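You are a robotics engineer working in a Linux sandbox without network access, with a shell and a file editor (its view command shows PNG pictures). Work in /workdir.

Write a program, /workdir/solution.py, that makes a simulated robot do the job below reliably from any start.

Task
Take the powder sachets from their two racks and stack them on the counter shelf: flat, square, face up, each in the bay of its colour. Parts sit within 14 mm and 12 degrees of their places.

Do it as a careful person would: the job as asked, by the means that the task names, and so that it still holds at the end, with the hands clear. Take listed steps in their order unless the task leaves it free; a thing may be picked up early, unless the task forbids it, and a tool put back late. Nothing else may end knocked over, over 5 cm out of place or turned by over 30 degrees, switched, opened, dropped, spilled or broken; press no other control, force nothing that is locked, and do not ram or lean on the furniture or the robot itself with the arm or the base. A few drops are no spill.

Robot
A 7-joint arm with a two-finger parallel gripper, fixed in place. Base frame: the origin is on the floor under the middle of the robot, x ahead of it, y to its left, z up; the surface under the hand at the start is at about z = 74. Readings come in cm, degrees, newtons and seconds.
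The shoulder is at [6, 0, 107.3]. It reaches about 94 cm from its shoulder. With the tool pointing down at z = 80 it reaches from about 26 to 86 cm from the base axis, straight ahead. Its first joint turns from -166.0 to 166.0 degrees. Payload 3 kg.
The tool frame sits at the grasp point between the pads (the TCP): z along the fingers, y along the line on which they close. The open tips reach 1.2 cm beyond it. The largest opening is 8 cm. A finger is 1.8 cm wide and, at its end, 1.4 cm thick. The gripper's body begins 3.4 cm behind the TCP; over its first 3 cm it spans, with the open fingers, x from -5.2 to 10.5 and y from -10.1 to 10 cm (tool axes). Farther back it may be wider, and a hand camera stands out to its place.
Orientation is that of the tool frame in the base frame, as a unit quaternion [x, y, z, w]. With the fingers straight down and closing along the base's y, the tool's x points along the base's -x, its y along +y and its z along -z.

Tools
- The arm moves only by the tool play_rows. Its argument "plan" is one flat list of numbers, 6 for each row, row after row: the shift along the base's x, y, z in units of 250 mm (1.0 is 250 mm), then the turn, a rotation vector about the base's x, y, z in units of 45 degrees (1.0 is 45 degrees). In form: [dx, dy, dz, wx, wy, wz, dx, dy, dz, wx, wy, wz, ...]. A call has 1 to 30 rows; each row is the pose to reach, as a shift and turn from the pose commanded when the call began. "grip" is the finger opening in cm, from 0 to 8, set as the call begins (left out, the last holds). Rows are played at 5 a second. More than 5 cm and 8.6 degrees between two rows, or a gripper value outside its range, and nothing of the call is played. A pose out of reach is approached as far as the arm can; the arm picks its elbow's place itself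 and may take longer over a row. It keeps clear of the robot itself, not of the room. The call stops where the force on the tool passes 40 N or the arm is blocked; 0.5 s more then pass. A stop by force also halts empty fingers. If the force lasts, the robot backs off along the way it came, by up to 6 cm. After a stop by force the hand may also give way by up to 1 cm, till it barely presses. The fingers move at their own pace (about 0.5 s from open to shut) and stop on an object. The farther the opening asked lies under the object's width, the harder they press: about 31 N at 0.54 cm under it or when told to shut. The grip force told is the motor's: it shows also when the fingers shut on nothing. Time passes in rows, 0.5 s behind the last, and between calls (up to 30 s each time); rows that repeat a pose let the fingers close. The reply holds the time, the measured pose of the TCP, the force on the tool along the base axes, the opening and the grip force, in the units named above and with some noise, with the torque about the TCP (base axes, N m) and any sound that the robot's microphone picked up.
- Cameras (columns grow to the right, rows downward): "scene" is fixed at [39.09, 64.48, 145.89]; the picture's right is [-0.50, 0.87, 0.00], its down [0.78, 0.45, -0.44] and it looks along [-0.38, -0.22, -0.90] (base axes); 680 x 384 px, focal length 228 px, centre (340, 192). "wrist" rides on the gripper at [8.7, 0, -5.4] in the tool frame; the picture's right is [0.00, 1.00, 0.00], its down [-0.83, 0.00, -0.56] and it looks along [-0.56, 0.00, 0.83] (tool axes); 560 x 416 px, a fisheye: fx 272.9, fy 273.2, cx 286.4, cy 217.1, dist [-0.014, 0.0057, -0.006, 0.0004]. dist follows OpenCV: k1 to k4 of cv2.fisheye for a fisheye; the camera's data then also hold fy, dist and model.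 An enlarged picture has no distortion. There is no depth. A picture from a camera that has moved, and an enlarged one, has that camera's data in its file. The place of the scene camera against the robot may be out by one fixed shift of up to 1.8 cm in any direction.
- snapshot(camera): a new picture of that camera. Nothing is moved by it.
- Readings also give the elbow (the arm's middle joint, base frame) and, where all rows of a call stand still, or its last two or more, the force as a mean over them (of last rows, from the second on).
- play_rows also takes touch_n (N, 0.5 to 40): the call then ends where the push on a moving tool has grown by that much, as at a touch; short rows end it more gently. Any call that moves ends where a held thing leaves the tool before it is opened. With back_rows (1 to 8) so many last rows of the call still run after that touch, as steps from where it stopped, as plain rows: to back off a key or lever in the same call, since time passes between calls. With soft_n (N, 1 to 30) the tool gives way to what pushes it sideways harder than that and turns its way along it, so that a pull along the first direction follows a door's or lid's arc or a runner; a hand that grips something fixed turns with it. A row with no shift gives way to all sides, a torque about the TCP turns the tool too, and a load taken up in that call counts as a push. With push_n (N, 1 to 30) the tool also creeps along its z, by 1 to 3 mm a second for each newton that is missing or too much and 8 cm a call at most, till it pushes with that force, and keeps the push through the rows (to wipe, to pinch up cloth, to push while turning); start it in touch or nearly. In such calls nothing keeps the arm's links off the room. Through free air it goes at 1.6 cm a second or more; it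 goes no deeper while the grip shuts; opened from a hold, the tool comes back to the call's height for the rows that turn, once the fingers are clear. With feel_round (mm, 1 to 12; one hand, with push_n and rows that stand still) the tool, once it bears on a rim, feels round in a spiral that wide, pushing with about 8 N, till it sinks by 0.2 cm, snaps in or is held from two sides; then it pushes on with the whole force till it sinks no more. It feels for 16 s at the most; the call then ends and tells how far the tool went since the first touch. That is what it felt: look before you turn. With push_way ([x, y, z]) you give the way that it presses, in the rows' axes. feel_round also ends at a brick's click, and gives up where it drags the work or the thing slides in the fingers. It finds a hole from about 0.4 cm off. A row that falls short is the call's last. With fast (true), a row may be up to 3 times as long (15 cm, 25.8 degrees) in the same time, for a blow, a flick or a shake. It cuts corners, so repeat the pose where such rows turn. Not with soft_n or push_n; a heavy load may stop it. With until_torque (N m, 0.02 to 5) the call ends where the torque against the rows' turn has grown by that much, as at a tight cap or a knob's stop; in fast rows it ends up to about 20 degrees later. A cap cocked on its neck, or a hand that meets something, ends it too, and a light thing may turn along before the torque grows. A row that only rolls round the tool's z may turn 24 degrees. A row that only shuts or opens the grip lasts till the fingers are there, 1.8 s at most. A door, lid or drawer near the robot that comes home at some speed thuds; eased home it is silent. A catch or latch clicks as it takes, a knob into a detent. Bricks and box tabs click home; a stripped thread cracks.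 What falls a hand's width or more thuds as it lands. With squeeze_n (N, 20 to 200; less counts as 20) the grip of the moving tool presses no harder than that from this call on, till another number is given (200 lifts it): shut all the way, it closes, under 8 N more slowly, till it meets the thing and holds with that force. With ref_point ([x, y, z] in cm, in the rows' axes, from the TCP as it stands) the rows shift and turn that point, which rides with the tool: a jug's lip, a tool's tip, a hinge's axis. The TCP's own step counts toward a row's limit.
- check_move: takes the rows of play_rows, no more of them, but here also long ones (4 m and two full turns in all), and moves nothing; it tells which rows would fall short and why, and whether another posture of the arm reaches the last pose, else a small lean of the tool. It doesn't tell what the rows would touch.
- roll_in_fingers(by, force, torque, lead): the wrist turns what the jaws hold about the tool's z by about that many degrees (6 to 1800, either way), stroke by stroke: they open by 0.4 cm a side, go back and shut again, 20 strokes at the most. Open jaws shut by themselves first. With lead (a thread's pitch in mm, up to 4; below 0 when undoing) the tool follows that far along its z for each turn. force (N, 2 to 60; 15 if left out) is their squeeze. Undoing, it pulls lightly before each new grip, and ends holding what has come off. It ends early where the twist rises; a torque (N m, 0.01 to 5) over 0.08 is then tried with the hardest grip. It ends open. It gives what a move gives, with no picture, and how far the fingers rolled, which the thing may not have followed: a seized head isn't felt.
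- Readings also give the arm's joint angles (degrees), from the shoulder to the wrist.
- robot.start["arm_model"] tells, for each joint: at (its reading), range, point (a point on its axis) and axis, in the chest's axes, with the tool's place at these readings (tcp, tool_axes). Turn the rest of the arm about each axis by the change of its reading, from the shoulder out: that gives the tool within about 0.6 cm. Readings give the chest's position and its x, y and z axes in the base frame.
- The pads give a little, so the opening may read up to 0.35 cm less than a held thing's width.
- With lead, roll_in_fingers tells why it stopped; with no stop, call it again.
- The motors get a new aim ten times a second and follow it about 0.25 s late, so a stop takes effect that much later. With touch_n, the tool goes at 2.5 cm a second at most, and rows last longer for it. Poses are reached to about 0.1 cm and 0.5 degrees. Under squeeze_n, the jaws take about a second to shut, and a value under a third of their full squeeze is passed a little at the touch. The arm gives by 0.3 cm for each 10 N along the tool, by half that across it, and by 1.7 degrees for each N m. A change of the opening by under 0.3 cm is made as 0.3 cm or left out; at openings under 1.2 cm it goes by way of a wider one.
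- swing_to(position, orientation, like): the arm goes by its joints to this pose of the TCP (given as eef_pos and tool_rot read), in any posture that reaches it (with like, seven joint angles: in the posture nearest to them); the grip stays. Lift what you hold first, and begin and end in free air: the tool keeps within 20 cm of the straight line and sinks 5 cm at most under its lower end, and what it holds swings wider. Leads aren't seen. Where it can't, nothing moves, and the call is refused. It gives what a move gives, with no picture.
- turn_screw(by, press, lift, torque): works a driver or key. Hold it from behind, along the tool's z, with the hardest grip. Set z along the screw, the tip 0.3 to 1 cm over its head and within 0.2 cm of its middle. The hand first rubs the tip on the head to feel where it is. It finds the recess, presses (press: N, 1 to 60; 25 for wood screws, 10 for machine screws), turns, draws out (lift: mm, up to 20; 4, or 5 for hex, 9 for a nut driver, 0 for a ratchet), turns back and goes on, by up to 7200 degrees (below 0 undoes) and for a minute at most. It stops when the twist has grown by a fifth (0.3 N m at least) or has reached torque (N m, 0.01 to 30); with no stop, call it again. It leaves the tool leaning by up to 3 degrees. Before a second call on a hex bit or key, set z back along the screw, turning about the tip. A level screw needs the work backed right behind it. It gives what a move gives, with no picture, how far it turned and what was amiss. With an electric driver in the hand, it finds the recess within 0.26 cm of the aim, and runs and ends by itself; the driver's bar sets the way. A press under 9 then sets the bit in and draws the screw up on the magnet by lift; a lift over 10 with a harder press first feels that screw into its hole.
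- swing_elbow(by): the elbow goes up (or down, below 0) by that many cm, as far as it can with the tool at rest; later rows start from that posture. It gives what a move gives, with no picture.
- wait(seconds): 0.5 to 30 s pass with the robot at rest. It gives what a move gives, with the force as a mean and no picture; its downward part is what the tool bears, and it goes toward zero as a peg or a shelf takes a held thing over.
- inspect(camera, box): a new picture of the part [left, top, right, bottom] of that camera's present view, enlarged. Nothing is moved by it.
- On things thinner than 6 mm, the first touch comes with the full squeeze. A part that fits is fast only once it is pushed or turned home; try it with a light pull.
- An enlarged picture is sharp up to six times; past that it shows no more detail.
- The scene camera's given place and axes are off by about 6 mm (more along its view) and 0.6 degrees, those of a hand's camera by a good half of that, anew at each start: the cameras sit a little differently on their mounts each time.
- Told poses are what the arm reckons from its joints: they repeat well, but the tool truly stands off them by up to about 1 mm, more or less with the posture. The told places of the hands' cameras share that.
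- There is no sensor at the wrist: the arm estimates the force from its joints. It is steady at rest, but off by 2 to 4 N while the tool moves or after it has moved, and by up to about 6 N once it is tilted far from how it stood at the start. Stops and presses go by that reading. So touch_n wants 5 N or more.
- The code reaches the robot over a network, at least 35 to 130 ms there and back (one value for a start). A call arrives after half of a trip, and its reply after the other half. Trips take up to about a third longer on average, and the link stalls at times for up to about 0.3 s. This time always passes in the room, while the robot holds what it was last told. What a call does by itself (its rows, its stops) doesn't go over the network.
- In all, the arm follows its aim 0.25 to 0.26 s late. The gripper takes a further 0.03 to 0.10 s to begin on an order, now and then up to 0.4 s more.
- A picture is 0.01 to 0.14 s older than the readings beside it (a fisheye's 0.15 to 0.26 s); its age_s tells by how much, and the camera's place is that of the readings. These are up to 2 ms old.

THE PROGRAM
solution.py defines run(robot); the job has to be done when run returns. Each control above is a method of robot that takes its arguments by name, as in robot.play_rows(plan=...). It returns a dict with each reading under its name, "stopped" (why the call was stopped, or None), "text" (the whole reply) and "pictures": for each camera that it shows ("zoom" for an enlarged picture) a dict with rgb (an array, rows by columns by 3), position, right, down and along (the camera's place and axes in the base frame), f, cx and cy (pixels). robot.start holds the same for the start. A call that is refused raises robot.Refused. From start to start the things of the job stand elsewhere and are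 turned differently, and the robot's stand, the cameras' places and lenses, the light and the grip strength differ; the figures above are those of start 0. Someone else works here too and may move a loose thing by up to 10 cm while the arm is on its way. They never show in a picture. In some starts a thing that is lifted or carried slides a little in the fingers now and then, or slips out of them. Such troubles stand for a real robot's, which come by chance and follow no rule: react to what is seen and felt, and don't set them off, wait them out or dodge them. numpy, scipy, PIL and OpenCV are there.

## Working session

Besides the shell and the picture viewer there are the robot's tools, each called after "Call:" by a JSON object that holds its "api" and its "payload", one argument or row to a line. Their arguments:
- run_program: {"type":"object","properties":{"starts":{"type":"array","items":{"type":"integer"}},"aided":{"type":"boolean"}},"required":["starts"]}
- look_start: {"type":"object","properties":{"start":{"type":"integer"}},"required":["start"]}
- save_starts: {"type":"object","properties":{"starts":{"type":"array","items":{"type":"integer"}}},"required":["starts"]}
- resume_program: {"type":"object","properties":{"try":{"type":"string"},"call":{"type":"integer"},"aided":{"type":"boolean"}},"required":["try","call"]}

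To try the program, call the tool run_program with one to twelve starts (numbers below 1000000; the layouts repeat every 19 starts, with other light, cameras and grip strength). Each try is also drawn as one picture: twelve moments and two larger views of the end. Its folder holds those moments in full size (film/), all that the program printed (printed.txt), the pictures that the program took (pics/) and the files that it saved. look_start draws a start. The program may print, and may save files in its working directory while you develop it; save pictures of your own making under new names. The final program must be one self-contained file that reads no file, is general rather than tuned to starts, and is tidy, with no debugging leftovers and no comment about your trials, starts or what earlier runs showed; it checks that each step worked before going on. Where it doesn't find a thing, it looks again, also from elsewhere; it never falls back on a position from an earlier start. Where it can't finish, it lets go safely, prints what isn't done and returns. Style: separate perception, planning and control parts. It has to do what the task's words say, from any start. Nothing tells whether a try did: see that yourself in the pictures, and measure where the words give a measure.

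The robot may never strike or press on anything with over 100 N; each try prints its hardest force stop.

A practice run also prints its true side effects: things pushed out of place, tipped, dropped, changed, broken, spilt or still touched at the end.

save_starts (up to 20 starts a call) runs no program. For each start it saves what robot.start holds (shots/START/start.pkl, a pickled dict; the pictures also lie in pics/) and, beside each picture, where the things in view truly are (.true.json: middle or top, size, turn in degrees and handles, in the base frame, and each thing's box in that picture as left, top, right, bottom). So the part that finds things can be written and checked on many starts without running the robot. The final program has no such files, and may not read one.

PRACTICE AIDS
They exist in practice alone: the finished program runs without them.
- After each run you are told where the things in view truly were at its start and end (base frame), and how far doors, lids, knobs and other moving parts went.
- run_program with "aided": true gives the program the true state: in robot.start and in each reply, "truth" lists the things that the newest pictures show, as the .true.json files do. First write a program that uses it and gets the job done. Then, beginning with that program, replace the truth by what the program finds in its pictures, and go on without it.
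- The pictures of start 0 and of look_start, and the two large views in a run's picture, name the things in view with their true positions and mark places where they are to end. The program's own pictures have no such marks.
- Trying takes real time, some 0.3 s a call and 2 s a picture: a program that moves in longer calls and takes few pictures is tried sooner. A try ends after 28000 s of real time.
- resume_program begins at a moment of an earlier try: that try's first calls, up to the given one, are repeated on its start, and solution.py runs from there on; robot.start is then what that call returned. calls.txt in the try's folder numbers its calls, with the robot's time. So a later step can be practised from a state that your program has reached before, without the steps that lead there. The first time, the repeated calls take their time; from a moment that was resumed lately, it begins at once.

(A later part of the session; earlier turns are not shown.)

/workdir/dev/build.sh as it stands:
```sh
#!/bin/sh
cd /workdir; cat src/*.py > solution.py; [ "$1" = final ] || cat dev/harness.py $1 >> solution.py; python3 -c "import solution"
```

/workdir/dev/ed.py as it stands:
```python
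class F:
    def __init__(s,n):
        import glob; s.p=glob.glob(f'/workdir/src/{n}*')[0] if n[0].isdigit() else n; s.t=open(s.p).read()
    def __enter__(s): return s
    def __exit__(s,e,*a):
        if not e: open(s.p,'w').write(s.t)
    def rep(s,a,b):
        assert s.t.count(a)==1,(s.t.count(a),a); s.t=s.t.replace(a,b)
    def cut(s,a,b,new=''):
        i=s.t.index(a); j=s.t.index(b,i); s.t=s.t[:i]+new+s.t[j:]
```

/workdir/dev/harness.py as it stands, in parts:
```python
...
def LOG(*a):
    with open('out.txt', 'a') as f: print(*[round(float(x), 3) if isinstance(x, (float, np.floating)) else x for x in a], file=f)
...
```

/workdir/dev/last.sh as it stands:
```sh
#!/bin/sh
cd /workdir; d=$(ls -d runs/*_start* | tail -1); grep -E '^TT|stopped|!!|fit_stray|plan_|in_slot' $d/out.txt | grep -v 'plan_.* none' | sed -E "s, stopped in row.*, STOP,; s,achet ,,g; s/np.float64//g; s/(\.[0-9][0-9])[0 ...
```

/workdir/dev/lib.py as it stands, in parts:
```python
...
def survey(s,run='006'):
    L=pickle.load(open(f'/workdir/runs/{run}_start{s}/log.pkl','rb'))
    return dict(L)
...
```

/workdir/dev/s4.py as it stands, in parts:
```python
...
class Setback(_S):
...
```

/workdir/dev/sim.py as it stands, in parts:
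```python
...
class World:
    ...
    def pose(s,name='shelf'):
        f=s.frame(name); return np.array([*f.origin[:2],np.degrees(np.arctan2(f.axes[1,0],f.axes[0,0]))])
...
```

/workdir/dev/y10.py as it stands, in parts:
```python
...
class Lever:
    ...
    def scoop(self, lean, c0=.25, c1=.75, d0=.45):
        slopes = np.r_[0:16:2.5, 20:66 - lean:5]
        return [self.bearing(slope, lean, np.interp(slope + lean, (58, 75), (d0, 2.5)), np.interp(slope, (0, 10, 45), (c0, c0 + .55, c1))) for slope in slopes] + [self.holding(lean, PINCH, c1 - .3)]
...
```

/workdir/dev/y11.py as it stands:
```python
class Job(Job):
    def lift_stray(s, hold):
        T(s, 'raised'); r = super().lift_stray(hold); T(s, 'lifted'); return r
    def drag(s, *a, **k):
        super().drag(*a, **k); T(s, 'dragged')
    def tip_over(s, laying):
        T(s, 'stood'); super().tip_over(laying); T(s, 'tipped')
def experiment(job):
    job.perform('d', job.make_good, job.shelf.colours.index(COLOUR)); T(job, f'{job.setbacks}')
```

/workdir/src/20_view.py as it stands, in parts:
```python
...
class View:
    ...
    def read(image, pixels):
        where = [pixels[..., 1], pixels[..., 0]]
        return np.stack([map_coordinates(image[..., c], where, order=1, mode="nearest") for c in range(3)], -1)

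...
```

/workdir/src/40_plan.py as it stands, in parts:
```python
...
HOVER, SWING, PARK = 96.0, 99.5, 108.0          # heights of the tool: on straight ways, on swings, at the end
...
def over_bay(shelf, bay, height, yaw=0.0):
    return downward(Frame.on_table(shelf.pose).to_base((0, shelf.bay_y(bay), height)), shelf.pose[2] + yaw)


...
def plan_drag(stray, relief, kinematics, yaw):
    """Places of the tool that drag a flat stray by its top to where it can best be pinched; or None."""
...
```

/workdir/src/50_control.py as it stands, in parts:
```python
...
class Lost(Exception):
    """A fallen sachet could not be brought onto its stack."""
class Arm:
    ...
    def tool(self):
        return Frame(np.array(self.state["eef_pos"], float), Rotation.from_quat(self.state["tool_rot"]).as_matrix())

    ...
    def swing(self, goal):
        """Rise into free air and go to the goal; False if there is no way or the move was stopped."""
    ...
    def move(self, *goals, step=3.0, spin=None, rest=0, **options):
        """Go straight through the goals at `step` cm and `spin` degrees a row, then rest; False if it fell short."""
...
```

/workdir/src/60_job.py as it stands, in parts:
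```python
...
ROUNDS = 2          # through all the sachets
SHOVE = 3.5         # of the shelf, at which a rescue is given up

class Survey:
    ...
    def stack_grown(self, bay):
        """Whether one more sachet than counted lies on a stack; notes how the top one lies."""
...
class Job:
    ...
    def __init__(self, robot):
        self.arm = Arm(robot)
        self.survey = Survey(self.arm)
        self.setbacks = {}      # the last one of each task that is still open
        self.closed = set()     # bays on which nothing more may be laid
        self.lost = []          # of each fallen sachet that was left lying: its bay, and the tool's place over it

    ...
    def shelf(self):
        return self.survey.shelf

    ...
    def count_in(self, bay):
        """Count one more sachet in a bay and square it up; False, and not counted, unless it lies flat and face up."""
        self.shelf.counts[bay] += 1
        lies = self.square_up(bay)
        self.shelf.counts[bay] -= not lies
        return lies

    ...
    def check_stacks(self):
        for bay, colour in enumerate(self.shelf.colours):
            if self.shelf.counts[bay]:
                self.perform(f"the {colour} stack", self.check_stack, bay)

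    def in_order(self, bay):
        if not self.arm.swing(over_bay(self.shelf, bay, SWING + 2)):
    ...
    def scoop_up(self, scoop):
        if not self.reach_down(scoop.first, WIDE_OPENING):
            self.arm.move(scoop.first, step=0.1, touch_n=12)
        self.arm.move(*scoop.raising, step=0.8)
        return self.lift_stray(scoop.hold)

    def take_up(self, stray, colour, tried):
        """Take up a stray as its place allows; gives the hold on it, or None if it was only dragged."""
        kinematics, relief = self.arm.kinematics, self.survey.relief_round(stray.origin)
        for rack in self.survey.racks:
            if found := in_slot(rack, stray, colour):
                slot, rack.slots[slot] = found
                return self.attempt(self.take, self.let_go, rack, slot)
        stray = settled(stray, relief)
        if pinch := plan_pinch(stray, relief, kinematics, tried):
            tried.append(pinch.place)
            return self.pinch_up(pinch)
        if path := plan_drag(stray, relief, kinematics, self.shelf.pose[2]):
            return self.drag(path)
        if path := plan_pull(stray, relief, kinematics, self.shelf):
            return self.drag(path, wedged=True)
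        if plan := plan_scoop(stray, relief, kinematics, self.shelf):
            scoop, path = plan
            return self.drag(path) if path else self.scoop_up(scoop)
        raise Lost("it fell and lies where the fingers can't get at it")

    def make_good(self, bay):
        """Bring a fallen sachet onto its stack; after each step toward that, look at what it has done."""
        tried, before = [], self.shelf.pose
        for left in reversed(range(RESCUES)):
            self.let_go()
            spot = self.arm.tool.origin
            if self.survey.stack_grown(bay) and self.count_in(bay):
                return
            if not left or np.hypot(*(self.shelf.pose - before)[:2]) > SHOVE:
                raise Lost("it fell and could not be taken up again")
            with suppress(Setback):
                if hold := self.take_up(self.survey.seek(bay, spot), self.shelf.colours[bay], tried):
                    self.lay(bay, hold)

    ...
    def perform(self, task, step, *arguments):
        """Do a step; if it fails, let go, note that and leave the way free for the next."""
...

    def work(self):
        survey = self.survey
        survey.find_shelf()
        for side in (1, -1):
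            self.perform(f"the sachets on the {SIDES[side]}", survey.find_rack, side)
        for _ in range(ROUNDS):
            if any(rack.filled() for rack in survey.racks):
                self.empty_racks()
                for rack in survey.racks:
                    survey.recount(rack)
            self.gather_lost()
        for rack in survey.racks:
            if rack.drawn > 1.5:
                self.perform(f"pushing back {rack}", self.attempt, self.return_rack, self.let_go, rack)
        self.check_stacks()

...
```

Call:
{"api": "resume_program", "payload": {
  "try": "069_start35",
  "call": 167,
  "aided": true
}}

```text
start 35: the program ran to its end; ended at 498 s after 123 calls; force stops 0; side effects: none; picture: runs/080_start35/film.png
truly, at the start (base frame, cm): washing powder sachet middle [15.2, 48.8, 79.3], turned -45.0 degrees; washing powder sachet middle [17.4, 51.5, 79.3], turned -45.0 degrees; washing powder sachet middle [19.6, 54.3, 79.3], turned -45.0 degrees; washing powder sachet middle [21.8, 57.0, 79.3], turned -45.0 degrees; washing powder sachet middle [23.9, 59.8, 79.3], turned -45.0 degrees; washing powder sachet middle [26.1, 62.5, 79.3], turned -45.0 degrees; washing powder sachet middle [28.3, 65.2, 79.3], turned -45.0 degrees; washing powder sachet middle [30.5, 68.0, 79.3], turned -45.0 degrees; washing powder sachet middle [32.7, 70.7, 79.3], turned -45.0 degrees; washing powder sachet middle [56.4, 4.9, 79.3], turned 0.0 degrees; washing powder sachet middle [58.8, 7.4, 79.3], turned 0.0 degrees; washing powder sachet middle [61.3, 9.9, 79.3], turned 0.0 degrees; washing powder sachet middle [63.7, 12.4, 79.3], turned 0.0 degrees; washing powder sachet middle [66.2, 14.9, 79.3], turned 0.0 degrees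; washing powder sachet middle [68.6, 17.4, 79.3], turned 0.0 degrees; washing powder sachet middle [71.1, 20.0, 79.3], turned 0.0 degrees
truly, at the end (base frame, cm): washing powder sachet middle [34.5, 44.2, 78.4], turned 136.0 degrees; washing powder sachet middle [17.5, 51.6, 79.3], turned -53.0 degrees; washing powder sachet middle [19.7, 54.4, 79.3], turned -53.0 degrees; washing powder sachet middle [21.8, 57.1, 79.3], turned -53.0 degrees; washing powder sachet middle [34.8, 44.1, 77.0], turned 136.0 degrees; washing powder sachet middle [26.2, 62.6, 79.3], turned -53.0 degrees; washing powder sachet middle [35.1, 43.9, 75.5], turned -46.0 degrees; washing powder sachet middle [30.5, 68.1, 79.3], turned -53.0 degrees; washing powder sachet middle [44.3, 35.3, 75.5], turned 136.0 degrees; washing powder sachet middle [52.4, 25.8, 78.4], turned -44.0 degrees; washing powder sachet middle [58.9, 7.4, 79.3], turned 167.0 degrees; washing powder sachet middle [61.3, 9.9, 79.3], turned 167.0 degrees; washing powder sachet middle [63.7, 12.5, 79.3], turned 167.0 degrees; washing powder sachet middle [53.0, 26.6, 77.0], turned -44.0 degrees; washing powder sachet middle [68.6, 17.5, 79.3], turned 167.0 degrees; washing powder sachet middle [52.7, 26.5, 75.5], turned -45.0 degrees
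```

```bash
cd /workdir; d=$(ls -d runs/*_start* | tail -1); grep -E '^TT|!!' $d/out.txt | sed -E 's/ +/ /g'; tail -5 $d/printed.txt
```

```text
TT V 10 0.33 -0.25 0.2: s[0.68 75.50] t180 | in True True e[0.1 0.14] F[4. 2.] s[0.68 75.50] t180
TT (0, 0, 4) True e[0.06 0.17] F[8. 4.] s[0.68 75.50] t180
TT (0, 0.27, 6.5) True e[0.07 0.01] F[9. 7.] s[0.68 75.50] t180
TT (0.03, 0.57, 10.5) True e[-0.07 -0.17] F[7. 3.] s[0.54 75.50] t180
TT (0.06, 0.87, 15.5) True e[-0.17 -0.08] F[6. 1.] s[0.40 75.50] t180
TT (0.15, 1.17, 21) True e[-0.13 -0.15] F[ 4. -0.] s[0.40 75.50] t180
TT (0.5, 1.7, 22) True e[0.05 0.02] F[ 4. -1.] s[0.40 75.50] t180
TT (0.8, 2.4, 22) True e[0.02 0.04] F[ 3. -2.] s[0.40 75.50] t180
TT V 10 0.33 -0.25 0.2: s[0.81 75.50] t180 | in True True e[0.05 0.23] F[4. 4.] s[0.81 75.50] t180
TT (0.8, 2.4, 22) True e[-0.23 -0.29] F[ 1. -3.] s[0.38 75.50] t180
TT V 10 0.33 -0.25 0.2: s[0.70 75.50] t180 | in True True e[0.04 0.21] F[5. 4.] s[0.70 75.50] t180
TT (0, 0, 7) True e[0.11 0.22] F[6. 8.] s[0.77 75.50] t180
TT (0, 0.27, 9.5) True e[0.06 0.05] F[9. 9.] s[0.70 75.50] t180
TT (0.03, 0.57, 13.5) True e[-0.02 -0.14] F[10. 6.] s[0.70 75.50] t180
TT (0.06, 0.87, 18.5) True e[-0.06 -0.19] F[7. 3.] s[0.56 75.50] t180
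TT (0.15, 1.17, 24) True e[-0. -0.39] F[ 2. -1.] s[0.27 75.50] t180
TT (0.5, 1.7, 22) True e[ 0.02 -0.05] F[ 2. -1.] s[0.20 75.50] t180
TT (0.8, 2.4, 22) True e[-0.08 0.07] F[ 1. -2.] s[0.20 75.50] t180
TT V 10 0.33 -0.25 0.2: s[0.70 75.50] t180 | in True True e[0.07 0.14] F[6. 4.] s[0.70 75.50] t180
TT (0.8, 2.4, 22) True e[-0.2 -0.18] F[ 2. -3.] s[0.49 75.50] t180
TT V 10 0.33 -0.25 0.2: s[0.73 75.50] t180 | in True True e[0.05 0.22] F[5. 3.] s[0.73 75.50] t180
TT (0.1, 0, 3) True e[0.05 0.1 ] F[7. 7.] s[0.73 75.50] t180
TT (0.2, 0, 6) True e[-0.07 0.17] F[ 4. 10.] s[0.73 75.50] t180
TT (0.3, 0.1, 9) True e[-0.08 0.15] F[ 1. 16.] s[0.80 75.50] t180
TT (0.4, 0.3, 13) True e[-0.1 0.1] F[-1. 18.] s[0.80 75.50] t180
TT (0.5, 0.6, 17) True e[-0.09 -0.03] F[-4. 18.] s[0.87 75.50] t180
TT (0.6, 1.0, 21) True e[ 0.04 -0.42] F[-5. 13.] s[0.94 75.50] t180
TT (0.9, 2.0, 22) False e[ 0.4 -0.65] F[ 2. -2.] s[0.94 75.50] t180
```

```bash
cd /workdir; cp -r src src_v13; python3 - <<'E'
exec(open('dev/ed.py').read())
with F('60') as f:
    f.rep('''            self.arm.move(scoop.first, step=0.1, touch_n=12)
        self.arm.move(*scoop.raising, step=0.8)
''','''            self.arm.move(scoop.first, step=0.1, touch_n=12)
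        if self.arm.tool.origin[2] > scoop.first.origin[2] + 0.25:
            raise Setback("the finger did not get down beside it")
        self.arm.move(*scoop.raising, step=0.8)
''')
E
(cat dev/y11.py; echo "COLOUR='orange'; RESCUES=6") > /tmp/b.py; python3 dev/mkres.py 072_start1 78 /tmp/b.py; grep -n "job.survey.shelf =" /tmp/res_head.py
```

```text
6:    job.survey.shelf = Shelf(np.array([33.635971431279614, 39.38287819880922, 45.04627343356415]), ['orange', 'purple', 'green'], [2, 0, 0])
```

```bash
cd /workdir; sed -i 's/\[2, 0, 0\])/[1, 0, 0])/' /tmp/res_head.py; dev/build.sh /tmp/res_head.py
```

```text
(no output)
```

Call:
{"api": "resume_program", "payload": {
  "try": "072_start1",
  "call": 78,
  "aided": true
}}

```text
start 1: the program ran to its end; ended at 421 s after 127 calls; force stops 0; side effects: none; picture: runs/081_start1/film.png
truly, at the start (base frame, cm): washing powder sachet middle [0.5, 47.7, 79.3], turned -45.0 degrees; washing powder sachet middle [2.9, 50.3, 79.3], turned -45.0 degrees; washing powder sachet middle [5.3, 52.8, 79.3], turned -45.0 degrees; washing powder sachet middle [7.7, 55.3, 79.3], turned -45.0 degrees; washing powder sachet middle [10.1, 57.8, 79.3], turned -45.0 degrees; washing powder sachet middle [12.6, 60.4, 79.3], turned -45.0 degrees; washing powder sachet middle [15.0, 62.9, 79.3], turned -45.0 degrees; washing powder sachet middle [17.4, 65.4, 79.3], turned -45.0 degrees; washing powder sachet middle [19.8, 67.9, 79.3], turned -45.0 degrees; washing powder sachet middle [53.3, 12.8, 79.3], turned 0.0 degrees; washing powder sachet middle [55.6, 15.4, 79.3], turned 0.0 degrees; washing powder sachet middle [57.9, 18.0, 79.3], turned 0.0 degrees; washing powder sachet middle [60.3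, 20.6, 79.3], turned 0.0 degrees; washing powder sachet middle [62.6, 23.2, 79.3], turned 0.0 degrees; washing powder sachet middle [64.9, 25.8, 79.3], turned 0.0 degrees; washing powder sachet middle [67.3, 28.4, 79.3], turned 0.0 degrees
truly, at the end (base frame, cm): washing powder sachet middle [0.5, 47.7, 79.3], turned 45.0 degrees; washing powder sachet middle [2.9, 50.3, 79.3], turned 45.0 degrees; washing powder sachet middle [5.3, 52.8, 79.3], turned 45.0 degrees; washing powder sachet middle [7.7, 55.3, 79.3], turned 44.0 degrees; washing powder sachet middle [26.1, 49.5, 77.0], turned -46.0 degrees; washing powder sachet middle [12.6, 60.4, 79.3], turned 45.0 degrees; washing powder sachet middle [25.1, 48.8, 75.5], turned 134.0 degrees; washing powder sachet middle [17.4, 65.4, 79.3], turned 45.0 degrees; washing powder sachet middle [19.8, 67.9, 79.3], turned 45.0 degrees; washing powder sachet middle [53.3, 12.8, 79.3], turned 0.0 degrees; washing powder sachet middle [55.6, 15.4, 79.3], turned 0.0 degrees; washing powder sachet middle [57.9, 18.0, 79.3], turned 0.0 degrees; washing powder sachet middle [60.3, 20.6, 79.3], turned 0.0 degrees; washing powder sachet middle [62.6, 23.2, 79.3], turned 0.0 degrees; washing powder sachet middle [64.9, 25.8, 79.3], turned 0.0 degrees; washing powder sachet middle [67.3, 28.4, 79.3], turned 0.0 degrees
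```

```bash
cd /workdir; dev/last.sh 150 | grep -v '^plan_pinch'
```

```text
fit 4 0.63 [-0.58 12.79 76.87] 0.59 2.28 down
fit 8 1.22 [-0.57 12.71 76.82] 0.28 1.09 down
plan_scoop False [-3.3 12.7 78.5] ((1.0), span=15.5, depth=2.0, offset=0.0, doubt=1.5)
 #112 play_ 210.6 [21.85, 45.54, 78.9] F [0.6, -1.0, 1.3] g 3.49 0.1 q [80, 22, -8, 140, 9, 19, 109] STOP
TT dragged [-2.1 12.8 78.8] F [-3.6 -0.4 6.8] [-17.45 29.35 79.3 ] y-90 t90 [74.5, 84.1] | [-13.91 29.49 79.3 ] y-90 t90 [74.5, 84.1] | [-10.44 29.56 
fit 3 0.50 [ 0.75 12.69 76.84] 0.64 0.93 down
fit 7 1.11 [ 0.71 12.68 76.88] 0.16 0.91 down
plan_scoop True [-3.3 12.7 78.5] ((1.0), span=15.5, depth=2.0, offset=0.0, doubt=1.5)
 #146 play_ 291.8 [22.11, 45.78, 79.17] F [-1.6, -0.5, 0.1] g 7.99 0.6 q [75, 23, -10, 142, -49, 2, -20] STOP
 #147 play_ 293.6 [22.07, 45.77, 79.13] F [-2.1, -1.5, 1.4] g 8.01 0.4 q [74, 23, -9, 142, -48, 2, -21] STOP
!! SETBACK the finger did not get down beside it
 !! REFUSED swing_to it found no way there; nothing moved
fit 3 0.50 [ 0.58 12.72 76.95] 0.03 2.6 down
fit 7 1.13 [ 0.6 12.72 76.88] 0.64 1.15 down
plan_scoop True [-3.3 12.7 78.5] ((1.0), span=15.5, depth=2.0, offset=0.0, doubt=1.5)
TT raised [ 5. 12.7 88.1] F [-1.3 -0.1 0.7] [-17.5 29.32 79.3 ] y-90 t90 [74.5, 84.1] | [-13.96 29.46 79.3 ] y-90 t90 [74.5, 84.1] | [-10.5 29.54 79.3
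TT lifted [ 4.9 12.7 102. ] F [1.1 0.4 0.6] [-17.5 29.32 79.3 ] y-90 t90 [74.5, 84.1] | [-13.96 29.46 79.3 ] y-90 t90 [74.5, 84.1] | [-10.5 29.54 79.3
 #190 play_ 397.9 [26.26, 49.14, 89.99] F [-2.2, -1.0, 1.8] g 1.24 20.2 q [82, 10, -15, 141, -16, 16, 119] STOP
TT stood [ 0.5 12. 90. ] F [-2.3 0.8 1.8] [-19.4 28.45 79.3 ] y-88 t90 [74.5, 84.1] | [-15.88 28.73 79.3 ] y-88 t90 [74.5, 84.1] | [-12.42 28.93 79.3 
TT tipped [-3.6 12. 85. ] F [-2.4 -0.9 0.6] [-19.4 28.45 79.3 ] y-88 t90 [74.5, 84.1] | [-15.88 28.73 79.3 ] y-88 t90 [74.5, 84.1] | [-12.42 28.93 79.
TT {} [ -0. 12. 101.5] F [0.1 0.1 1.4] [-19.44 28.4 79.3 ] y-88 t90 [74.5, 84.1] | [-15.91 28.68 79.3 ] y-88 t90 [74.5, 84.1] | [-12.45 28.89 79.3 ] y
```

```bash
cd /workdir; python3 - <<'E'
exec(open('dev/ed.py').read())
with F('60') as f:
    f.rep('''SHOVE = 3.5         # of the shelf, at which a rescue is given up''','''SHOVE = 2.5         # of the shelf, from which on no stray is dragged or scooped''')
    f.rep('''        self.lost = []          # of each''','''        self.shoved = np.zeros(3)   # by how much rescues have moved the shelf
        self.lost = []          # of each''')
    f.rep('''        self.setbacks = {}      # the last one of each task that is still open
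        self.closed = set()     # bays on which nothing more may be laid
''','''        self.setbacks = {}          # the last one of each task that is still open
        self.closed = set()         # bays on which nothing more may be laid
''')
    f.rep('''self.lost = []          # of each''','''self.lost = []              # of each''')
    f.rep('''        if path := plan_drag(stray, relief, kinematics, self.shelf.pose[2]):''','''        if np.hypot(*self.shoved[:2]) > SHOVE:
            raise Lost("it fell and can't be got at without pushing the shelf out of its place")
        if path := plan_drag(stray, relief, kinematics, self.shelf.pose[2]):''')
    f.rep('''        tried, before = [], self.shelf.pose
''','''        tried, home = [], self.shelf.pose - self.shoved
''')
    f.rep('''            if self.survey.stack_grown(bay) and self.count_in(bay):
                return
            if not left or np.hypot(*(self.shelf.pose - before)[:2]) > SHOVE:
''','''            grown = self.survey.stack_grown(bay)
            self.shoved = self.shelf.pose - home
            if grown and self.count_in(bay):
                return
            if not left:
''')
    f.rep('''    def work(self):''','''    def recount_stack(self, bay):
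        """Count a stack's top sachet in anew, by its height; if that falls short, one has slipped down beside it."""
        self.arm.swing(over_bay(self.shelf, bay, SWING + 2))
        self.shelf.counts[bay] -= 1
        self.make_good(bay)

    def work(self):''')
    f.rep('''        for rack in survey.racks:
            if rack.drawn > 1.5:''','''        for bay, colour in enumerate(self.shelf.colours):
            if self.shelf.counts[bay] and bay not in self.closed:
                self.perform(f"one of the {colour} sachets", self.recount_stack, bay)
        for rack in survey.racks:
            if rack.drawn > 1.5:''')
E
tail -3 runs/077_start35/calls.txt; grep -nE "^TT" -B3 runs/077_start35/out.txt | cut -c1-100
cat > /tmp/b.py <<'E'
def experiment(job):
    job.shelf.counts=[6,0,6]; job.shelf.tops=[np.array([1,.7,181.]),np.zeros(3),np.array([-.2,-.8,0])]
    for bay in (2,0):
        job.perform(f'd{bay}', job.recount_stack, bay); LOG('TT', job.shelf.counts, job.setbacks)
    job.check_stacks(); LOG('TT', job.shelf.counts, job.setbacks)
E
python3 dev/mkres.py 077_start35 296 /tmp/b.py
```

```text
297 492.0 s play_rows
298 492.1 s snapshot
299 492.3 s snapshot
168-best_fit the shelf 0.912 [44.42 36.   45.39] [-0.01 -0.01 -0.02]
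169-match_band 0 6 82.05 0.658 [  0.98   0.73 181.5 ]
170-match_band 0 6 84.95 0.45 [  0.37   0.62 183.  ]
171:TT [6, 0, 6]
```

Call:
{"api": "resume_program", "payload": {
  "try": "077_start35",
  "call": 296,
  "aided": true
}}

```text
start 35: the program ran to its end; ended at 656 s after 83 calls; force stops 0; side effects: none; picture: runs/082_start35/film.png
truly, at the start (base frame, cm): washing powder sachet middle [15.2, 48.8, 79.3], turned -45.0 degrees; washing powder sachet middle [17.4, 51.5, 79.3], turned -45.0 degrees; washing powder sachet middle [19.6, 54.3, 79.3], turned -45.0 degrees; washing powder sachet middle [21.8, 57.0, 79.3], turned -45.0 degrees; washing powder sachet middle [23.9, 59.8, 79.3], turned -45.0 degrees; washing powder sachet middle [26.1, 62.5, 79.3], turned -45.0 degrees; washing powder sachet middle [28.3, 65.2, 79.3], turned -45.0 degrees; washing powder sachet middle [30.5, 68.0, 79.3], turned -45.0 degrees; washing powder sachet middle [32.7, 70.7, 79.3], turned -45.0 degrees; washing powder sachet middle [56.4, 4.9, 79.3], turned 0.0 degrees; washing powder sachet middle [58.8, 7.4, 79.3], turned 0.0 degrees; washing powder sachet middle [61.3, 9.9, 79.3], turned 0.0 degrees; washing powder sachet middle [63.7, 12.4, 79.3], turned 0.0 degrees; washing powder sachet middle [66.2, 14.9, 79.3], turned 0.0 degrees; washing powder sachet middle [68.6, 17.4, 79.3], turned 0.0 degrees; washing powder sachet middle [71.1, 20.0, 79.3], turned 0.0 degrees
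truly, at the end (base frame, cm): washing powder sachet middle [17.6, 51.7, 79.3], turned 51.0 degrees; washing powder sachet middle [53.3, 26.8, 82.7], turned -45.0 degrees; washing powder sachet middle [21.9, 57.2, 79.3], turned 51.0 degrees; washing powder sachet middle [53.4, 27.0, 81.3], turned -45.0 degrees; washing powder sachet middle [53.4, 26.9, 79.8], turned -45.0 degrees; washing powder sachet middle [44.7, 35.4, 75.5], turned 136.0 degrees; washing powder sachet middle [53.2, 26.6, 78.4], turned -45.0 degrees; washing powder sachet middle [35.3, 44.9, 81.3], turned 135.0 degrees; washing powder sachet middle [61.3, 10.0, 79.3], turned 173.0 degrees; washing powder sachet middle [35.9, 45.1, 79.9], turned 135.0 degrees; washing powder sachet middle [53.8, 27.3, 76.9], turned -45.0 degrees; washing powder sachet middle [68.7, 17.5, 79.3], turned 173.0 degrees; washing powder sachet middle [53.5, 27.3, 75.5], turned -45.0 degrees; washing powder sachet middle [73.6, 22.5, 79.3], turned 173.0 degrees; washing powder sachet middle [39.4, 40.9, 79.6], turned -48.0 degrees; counter shelf middle [44.3, 35.8, 79.5], turned -45.0 degrees
```

```bash
cd /workdir; dev/last.sh 150; d=$(ls -d runs/*_start* | tail -1); grep -E "match_band|stack_grown" $d/out.txt | head -12
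```

```text
TT [6, 0, 6] {}
fit 4 0.0 [23.47 21.84 77.97] 60.04 36.49 up
fit 4 0.10 [ 0.53 6.66 79.61] 0.41 89.02 down
fit 8 0.0 [24.82 24.9 78.94] 87.45 62.00 up
fit 4 0.04 [-0.34 8.59 84.84] 7.39 64.22 up
fit 4 0.0 [-10.38 -40.08 84.8 ] -8.14 19.82 up
!! SETBACK it fell and was not found again
TT [5, 0, 6] {'d0': Lost('it fell and was not found again')}
TT [5, 0, 6] {'d0': Lost('it fell and was not found again')}
match_band 2 5 80.6 0.748 [ 0.1 -0.5  0. ]
match_band 2 5 80.02 0.719 [-0.3 -0.5  0. ]
match_band 2 5 81.47 0.818 [-0.2 -0.6  0. ]
stack_grown True
match_band 2 6 82.05 0.822 [-0.1 -0.7  0. ]
match_band 2 6 84.95 0.471 [ 0.23 -0.99  1.5 ]
match_band 0 5 80.6 0.75 [ -0.1   0.8 180. ]
match_band 0 5 80.02 0.746 [ -0.1   0.7 180. ]
match_band 0 5 81.47 0.622 [  0.1   0.9 180. ]
stack_grown False
match_band 0 5 80.6 0.725 [  0.12   0.8  178.5 ]
match_band 0 5 83.5 0.574 [ -0.23   1.09 181.5 ]
```

```bash
cd /workdir; cat src/35_stray.py; grep -h '^fit_stray' runs/0[5-8]*/out.txt | awk '$3<0.3{print $3}' | sort -n | awk '{b=int($1*50)/50; c[b]++} END{for(k in c) print k, c[k]}' | sort -n | tr '\n' ';'
```

```text
FAINT, WEAK, LIKELY, PLAIN = 0.04, 0.1, 0.25, 0.8       # scores of a stray's fit


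class Relief:
    """The heights at which the rays from an eye to the table's points first meet one of the things."""
    CELL, SPAN = 0.3, 48.0

    def __init__(self, eye, things):
        self.eye, self.corner = eye, eye[:2] - self.SPAN
        steps = np.arange(0, 2 * self.SPAN, self.CELL)
        self.table = grid(self.corner[0] + steps, self.corner[1] + steps, [TABLE])[:, :, 0]
        self.height = self.hit_height(solids_of(things))

    @staticmethod
    def from_above(spot, things):
        return Relief(np.append(spot[:2], 1e4), things)

    def hit_height(self, solids):
        return self.eye[2] + first_hit(self.eye, self.table, solids) * (TABLE - self.eye[2])

    def cells(self, points):
        rays = points - self.eye
        cast = self.eye[:2] + rays[..., :2] * (TABLE - self.eye[2]) / rays[..., 2:]
        index = np.clip(np.rint((cast - self.corner) / self.CELL).astype(int), 0, len(self.table) - 1)
        return index[..., 0], index[..., 1]

    def drop_off(self, pose):
        """Take away the ground before the counter on which a shelf stands at this pose, but for the robot's stand."""
        before = Frame.on_table(pose).to_local(self.table)[..., 0] < BRINK
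        bare = (np.abs(self.table[..., :2]) > STAND_HALF).any(-1) & (self.height < TABLE + 0.1)
        self.height[before & bare] = TABLE - WIDTH

    def clearance(self, points):
        return points[..., 2] - self.height[self.cells(points)]


class HueMap(Relief):
    """How strongly a view shows a colour's hue, and how far that is from what the known things would show."""

    def __init__(self, view, things, colour):
        super().__init__(view.camera.origin, things)
        along = view.colours(self.table)[1] @ HUES.T
        shown = np.clip(along.max(-1), 0, 1) * (along.argmax(-1) == COLOURS.index(colour))
        expected = np.zeros_like(shown)
        for thing in things:
            for solid, hue in thing.patches(colour):
                height = self.hit_height(Frame.on_table(thing.pose).place([solid]))
                expected[height > np.maximum(self.height - 0.2, TABLE)] = hue
        self.shown = cv2.GaussianBlur(shown, (0, 0), 1.3)
        self.surprise = cv2.GaussianBlur((shown - expected) ** 2 - shown ** 2, (0, 0), 1.3)
        self.height[~view.sees(self.table)] = np.inf
        self.height[[0, -1]] = self.height[:, [0, -1]] = np.inf

    def gain(self, points, hues):
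        """How much better the view is explained if the points have these hues."""
        cells = self.cells(points)
        visible = points[..., 2] > self.height[cells] - 0.3
        return visible * (self.surprise[cells] + hues * (2 * self.shown[cells] - hues))


def sachet_print():
    """Points all over a sachet, and the strength of its hue there on its face and on its back."""
    points = grid(np.arange(-7.5, 8) * LENGTH / 16, np.arange(-4.5, 5) * WIDTH / 10, [0.0]).reshape(-1, 3)
    x, y, _ = points.T

    def within(half_x, low_y, high_y):
        return np.clip(half_x - np.abs(x) + 0.5, 0, 1) * np.clip(np.minimum(y - low_y, high_y - y) + 0.5, 0, 1)

    face = 0.8 - 0.2 * within(BAND_HALF, -3.8, BAND_NEAR) - 0.8 * within(BAND_HALF, BAND_NEAR, BAND_FAR)
    return points, face, 0.8 - 0.52 * within(6.3, -3.2, 3.2)


def explained(maps, relief, props, centres, axes):
    """How much of the views' colour a sachet explains in each of these poses.

    It is less where the sachet is inside something, floats, or stands above all the `props` near it.
    """
    local, face, back = sachet_print()
    points = centres[:, None] + local @ axes.swapaxes(1, 2)
    clearance = relief.clearance(points) - 0.4 * THICK * axes[:, 2:, 2] ** 8
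    loft = centres[:, 2] - props[relief.cells(centres)]
    score = 1.2 * clearance.clip(-1, 0).mean(1) - 0.2 * ((clearance.min(1) - 1.5).clip(0) + (loft - 1.5).clip(0))
    for hue_map in maps:
        rays = hue_map.eye - centres
        distance = np.linalg.norm(rays, axis=1)
        facing = (rays * axes[:, :, 2]).sum(1) / distance
        area = (np.abs(facing) + 0.045) * (42.5 / distance) ** 2
        surface = points + (0.25 * THICK * np.sign(facing)[:, None] * axes[:, :, 2])[:, None]
        score += area * hue_map.gain(surface, np.where(facing[:, None] > 0, face, back)).mean(1)
    return score


def fit_stray(maps, relief):
    """The score and frame (z out of its face) of the sachet that best explains the maps, by a random search."""
    x, y, _ = relief.eye
    props = cv2.dilate(relief.height, cv2.getStructuringElement(cv2.MORPH_ELLIPSE, (37, 37)))
    spots = grid(x + np.arange(-30, 31), y + np.arange(-30, 31), np.arange(TABLE + 0.7, 92)).reshape(-1, 3)
    gains = [np.mean([hue_map.gain(spots, hue) for hue_map in maps], 0) for hue in (0.28, 0.7)]
    chance = np.max(gains, 0).clip(1e-3) ** 2 * (relief.clearance(spots) < WIDTH)
    random = np.random.default_rng(0)
    centres = random.choice(spots, 4096, p=chance / chance.sum()) + random.normal(0, 1.5, (4096, 3))
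    turns = Rotation.random(4096, random)
    flips = Rotation.from_rotvec(np.pi * np.vstack([np.eye(3), np.zeros((12, 3))]))
    scores = explained(maps, relief, props, centres, turns.as_matrix())
    for step, kept in zip(np.geomspace(2.0, 0.12, 36), np.geomspace(300, 2, 36).astype(int)):
        parents = np.argsort(-scores)[:kept].repeat(1500 // kept)
        noise = step * random.normal(size=(len(parents), 6)) * random.random((len(parents), 1))
        centres = centres[parents] + noise[:, :3]
        turns = Rotation.from_rotvec(noise[:, 3:] / 5) * turns[parents] * flips[random.integers(15, size=len(parents))]
        scores = explained(maps, relief, props, centres, turns.as_matrix()).reshape(kept, -1)
        scores = np.where(scores == scores.max(1, keepdims=True), scores, -9).ravel()
    best = scores.argmax()
    return scores[best], Frame(centres[best], turns[best].as_matrix())


0 43;0.02 19;0.04 18;0.06 8;0.08 19;0.1 11;0.12 19;0.14 3;0.16 5;0.18 5;0.2 4;0.22 6;0.24 3;0.26 3;0.28 6;
```

```bash
cd /workdir; dev/build.sh final; awk 'length>120{print FILENAME": "FNR}' solution.py; python3 - <<'E'
import ast,re,collections
s=open('/workdir/solution.py').read(); t=ast.parse(s)
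names=collections.Counter(re.findall(r'[A-Za-z_][A-Za-z_0-9]*',s))
d=set()
for n in ast.walk(t):
    if isinstance(n,(ast.FunctionDef,ast.ClassDef)): d.add(n.name)
    if isinstance(n,ast.Name) and isinstance(n.ctx,ast.Store): d.add(n.id)
    if isinstance(n,ast.Attribute) and isinstance(n.ctx,ast.Store): d.add(n.attr)
    if isinstance(n,ast.alias): d.add(n.asname or n.name)
    if isinstance(n,ast.arg): d.add(n.arg)
print([x for x in d if names[x]<2])
for f in ast.walk(t):
    if isinstance(f,ast.FunctionDef):
        st={n.id for n in ast.walk(f) if isinstance(n,ast.Name) and isinstance(n.ctx,ast.Store)}|{a.arg for a in f.args.args}
        ld={n.id for n in ast.walk(f) if isinstance(n,ast.Name) and isinstance(n.ctx,ast.Load)}
        u=st-ld-{'_','self'}
        if u: print(f.name,u)
print(len(s.split('\n')))
E
sed -n 75,232p src/20_view.py; dev/build.sh
```

```text
['run']
patches {'colour'}
1832
        seen = view.sees(frame.to_base(local), [thing, *others])
        self.view, self.local, self.bleed = view, local[seen], self.BLEED * thing.BRIGHT_TOPS
        points = frame.to_base(self.local)
        self.pixels = view.project(points)
        along = view.project(frame.to_base(self.local + 0.05 * tangents[seen])) - self.pixels
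        along /= np.linalg.norm(along, axis=1, keepdims=True) + 1e-9
        self.normals = along[:, ::-1] * (1, -1)
        self.slopes = np.stack([(self.offsets(thing.pose + step) / 0.02) for step in 0.02 * np.eye(3)], -1)
        span = np.abs(self.slopes) @ reach
        self.half = int((min(span.max(initial=0), 60) + 6) / self.STEP)
        across = self.STEP * np.arange(-self.half, self.half + 1)
        line = self.pixels[:, None] + across[:, None] * self.normals[:, None]
        colour = np.mean([view.read(view.log, line + k * along[:, None]) for k in (-2, 0, 2)], 0)
        gradient = np.gradient(colour, self.STEP, axis=1)
        self.strength = np.linalg.norm(gradient, axis=-1)
        if thing.BRIGHT_TOPS:
            self.strength *= gradient.sum(-1) > -0.3 * self.strength

    def offsets(self, pose):
        """How far the edges move in the picture, across themselves, if the thing is at `pose`."""
        moved = self.view.project(Frame.on_table(pose).to_base(self.local))
        return ((moved - self.pixels) * self.normals).sum(-1)

    def best_shift(self, reach):
        """The change of pose, within reach, that lays the most edges onto edges of the picture."""
        capped = self.strength / (self.strength + 0.06)
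        sharp = capped - uniform_filter1d(capped, 17, axis=1)
        shifts = grid(*[np.arange(-r, r + 1e-6, s) for r, s in zip(reach, (0.15, 0.15, 0.6))]).reshape(-1, 3)
        score = np.zeros(len(shifts))
        for profile, slope in zip(sharp, self.slopes):
            index = np.rint(shifts @ slope / self.STEP).astype(int) + self.half
            score += profile[np.clip(index, 0, 2 * self.half)]
        return shifts[score.argmax()]

    def lock(self, window):
        """Take for each point the strongest edge within `window` pixels."""
        width = int(window / self.STEP)
        part = self.strength[:, self.half - width:self.half + width + 1]
        best = part.argmax(1)
        inner = np.clip(best, 1, 2 * width - 1)
        left, peak, right = (part[np.arange(len(part)), inner + k] for k in (-1, 0, 1))
        fine = 0.5 * (right - left) / np.maximum(2 * peak - left - right, 1e-6)
        self.found = (inner - width + np.clip(fine, -1, 1)) * self.STEP + self.bleed
        self.weight = (best == inner) * (peak > 0.02) * peak / (peak + 0.05)
        return self

    def misfit(self, pose):
        return self.weight * (self.offsets(pose) - self.found)

    def support(self, pose):
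        """The share of the edge points that have an edge of the picture right under them."""
        hits = (self.weight > 0) & (np.abs(self.offsets(pose) - self.found) < 1.0)
        return hits.sum() / max(len(hits), 80)


def fit_edges(view, thing, others):
    """Move the thing's pose onto its edges in the picture; gives the support for the new pose."""
    reach = (1.5, 1.5, 4.2)
    thing.pose = thing.pose + EdgeMatch(view, thing, others, reach).best_shift(reach)
    for window in (3.0, 2.5):
        match, prior = EdgeMatch(view, thing, others, np.zeros(3)).lock(window), thing.pose
        thing.pose = least_squares(lambda pose: np.append(match.misfit(pose), pose - prior), prior,
                                   loss="cauchy", f_scale=0.4, diff_step=1e-6).x
    return match.support(thing.pose)


def calibrate(views, shelf):
    """Find the hand camera's mounting error, and the shelf's pose, from views all round it."""
    spread = np.array([0.006] * 3 + [0.3] * 3)
    guess = np.append(np.zeros(6), shelf.pose)

    def misfit(values):
        for view in views:
            view.remount(values[:6])
        return np.concatenate([match.misfit(values[6:]) for match in matches] + [values[:6] / spread])

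    for reach, window in ((1.5, 5.5), (0.9, 5.5), (0.6, 4.0), (0, 4.0), (0, 2.5), (0, 2.5)):
        matches = []
        for view in views:
            shelf.pose = guess[6:]
            if reach:
                within = reach * np.array([1.0, 1.0, 2.0])
                shelf.pose = shelf.pose + EdgeMatch(view, shelf, (), within).best_shift(within)
            matches.append(EdgeMatch(view, shelf, (), np.zeros(3)).lock(window))
        guess = least_squares(misfit, guess, loss="soft_l1", f_scale=0.4, x_scale=np.append(spread, (1, 1, 3))).x
        misfit(guess)
    shelf.pose = guess[6:]
    return guess[:6], min(match.support(shelf.pose) for match in matches)


def silhouette(view, thing):
    """The thing's outline, cast from the camera onto the level of the racks' tops."""
    rays = Frame.on_table(thing.pose).to_base(thing.outline()) - view.camera.origin
    cast = view.camera.origin + rays * (RACK_TOP - view.camera.origin[2]) / rays[:, 2:]
    return cv2.convexHull(cast[:, :2].astype(np.float32))[:, 0]


def outline_matches(view, thing, others, radius, yaws):
    """Poses near the thing's at which its outline encloses tint and is ringed by grey, best first."""
    cell, span = 0.5, 30.0
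    steps = np.arange(-radius - span, radius + span + cell / 2, cell)
    points = grid(thing.pose[0] + steps, thing.pose[1] + steps, [RACK_TOP])[:, :, 0]
    tint = np.linalg.norm(view.colours(points)[1], axis=-1)
    least, most = thing.tints()
    evidence = np.clip(np.minimum(2 * (tint / least - 1), 4 * (1 - tint / most)), -1, 1) * view.sees(points)
    evidence = np.ascontiguousarray(evidence.T, np.float32)
    for other in others:
        cv2.fillConvexPoly(evidence, np.int32(np.rint((silhouette(view, other) - points[0, 0, :2]) / cell)), 0.0)
    found = []
    for yaw in yaws:
        inside = np.zeros((int(2 * span / cell) + 1,) * 2, np.float32)
        outline = silhouette(view, replace(thing, pose=np.append(thing.pose[:2], yaw)))
        cv2.fillConvexPoly(inside, np.int32(np.rint((outline - thing.pose[:2] + span) / cell)), 1.0)
        ring = cv2.dilate(inside, np.ones((7, 7))) - inside
        score = cv2.matchTemplate(evidence, inside / inside.sum() - 0.5 * ring / ring.sum(), cv2.TM_CCORR)
        for _ in range(3):
            _, best, _, where = cv2.minMaxLoc(score)
            found.append((best, np.append(thing.pose[:2] + np.array(where) * cell - radius, yaw)))
            cv2.circle(score, where, int(12 / cell), -9.0, -1)
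    return sorted(found, key=lambda match: -match[0])


def best_fit(view, thing, others, poses):
    """Fit the thing's edges from each of the poses; gives the support and pose of the fit whose outline matches too."""
    found = [(0.0, 0.0, thing.pose)]
    for pose in poses:
        guess = replace(thing, pose=pose)
        support = fit_edges(view, guess, others)
        outline = outline_matches(view, guess, others, 0.0, guess.pose[2:])[0][0]
        if outline > thing.LEAST_OUTLINE:
            found.append((support + outline, support, guess.pose))
    return max(found, key=lambda match: match[0])[1:]


def search(view, thing, others, radius, swing):
    """Look for the thing within `radius` and `swing` of its pose; gives the support and the pose found."""
    seeds, poses = [], []
    for score, pose in outline_matches(view, thing, others, radius, thing.pose[2] + np.arange(-swing, swing + 1, 5.0)):
        if score > 0.3 and all(np.hypot(*(pose - old)[:2]) > 8 or abs(pose[2] - old[2]) > 20 for old in seeds):
            seeds.append(pose)
    for pose in seeds[:4]:
        for near in (6.0, 2.0):
            yaws = pose[2] + near * np.arange(-2, 2.1, 0.4)
            pose = outline_matches(view, replace(thing, pose=pose), others, near, yaws)[0][1]
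        poses += [pose + k * turn(UP, pose[2]) @ thing.PERIOD for k in (-1, 0, 1)]
    return best_fit(view, thing, others, poses)


def track(view, thing, others):
    """The pose of a thing that was seen before, or None if the view doesn't show it plainly."""
    outlined = outline_matches(view, thing, others, 11.0, thing.pose[2:])[0][1]
    support, pose = best_fit(view, thing, others, [thing.pose, outlined])
    if support < SURE or apart(pose, thing.pose):
        support, pose = max((support, pose), search(view, thing, others, 13.0, 35.0), key=lambda fit: fit[0])
    unchanged = np.hypot(*(pose - thing.pose)[:2]) < 0.5 and abs(pose[2] - thing.pose[2]) < 1.0
    return pose if support > (FAIR if unchanged else SURE) else None
```

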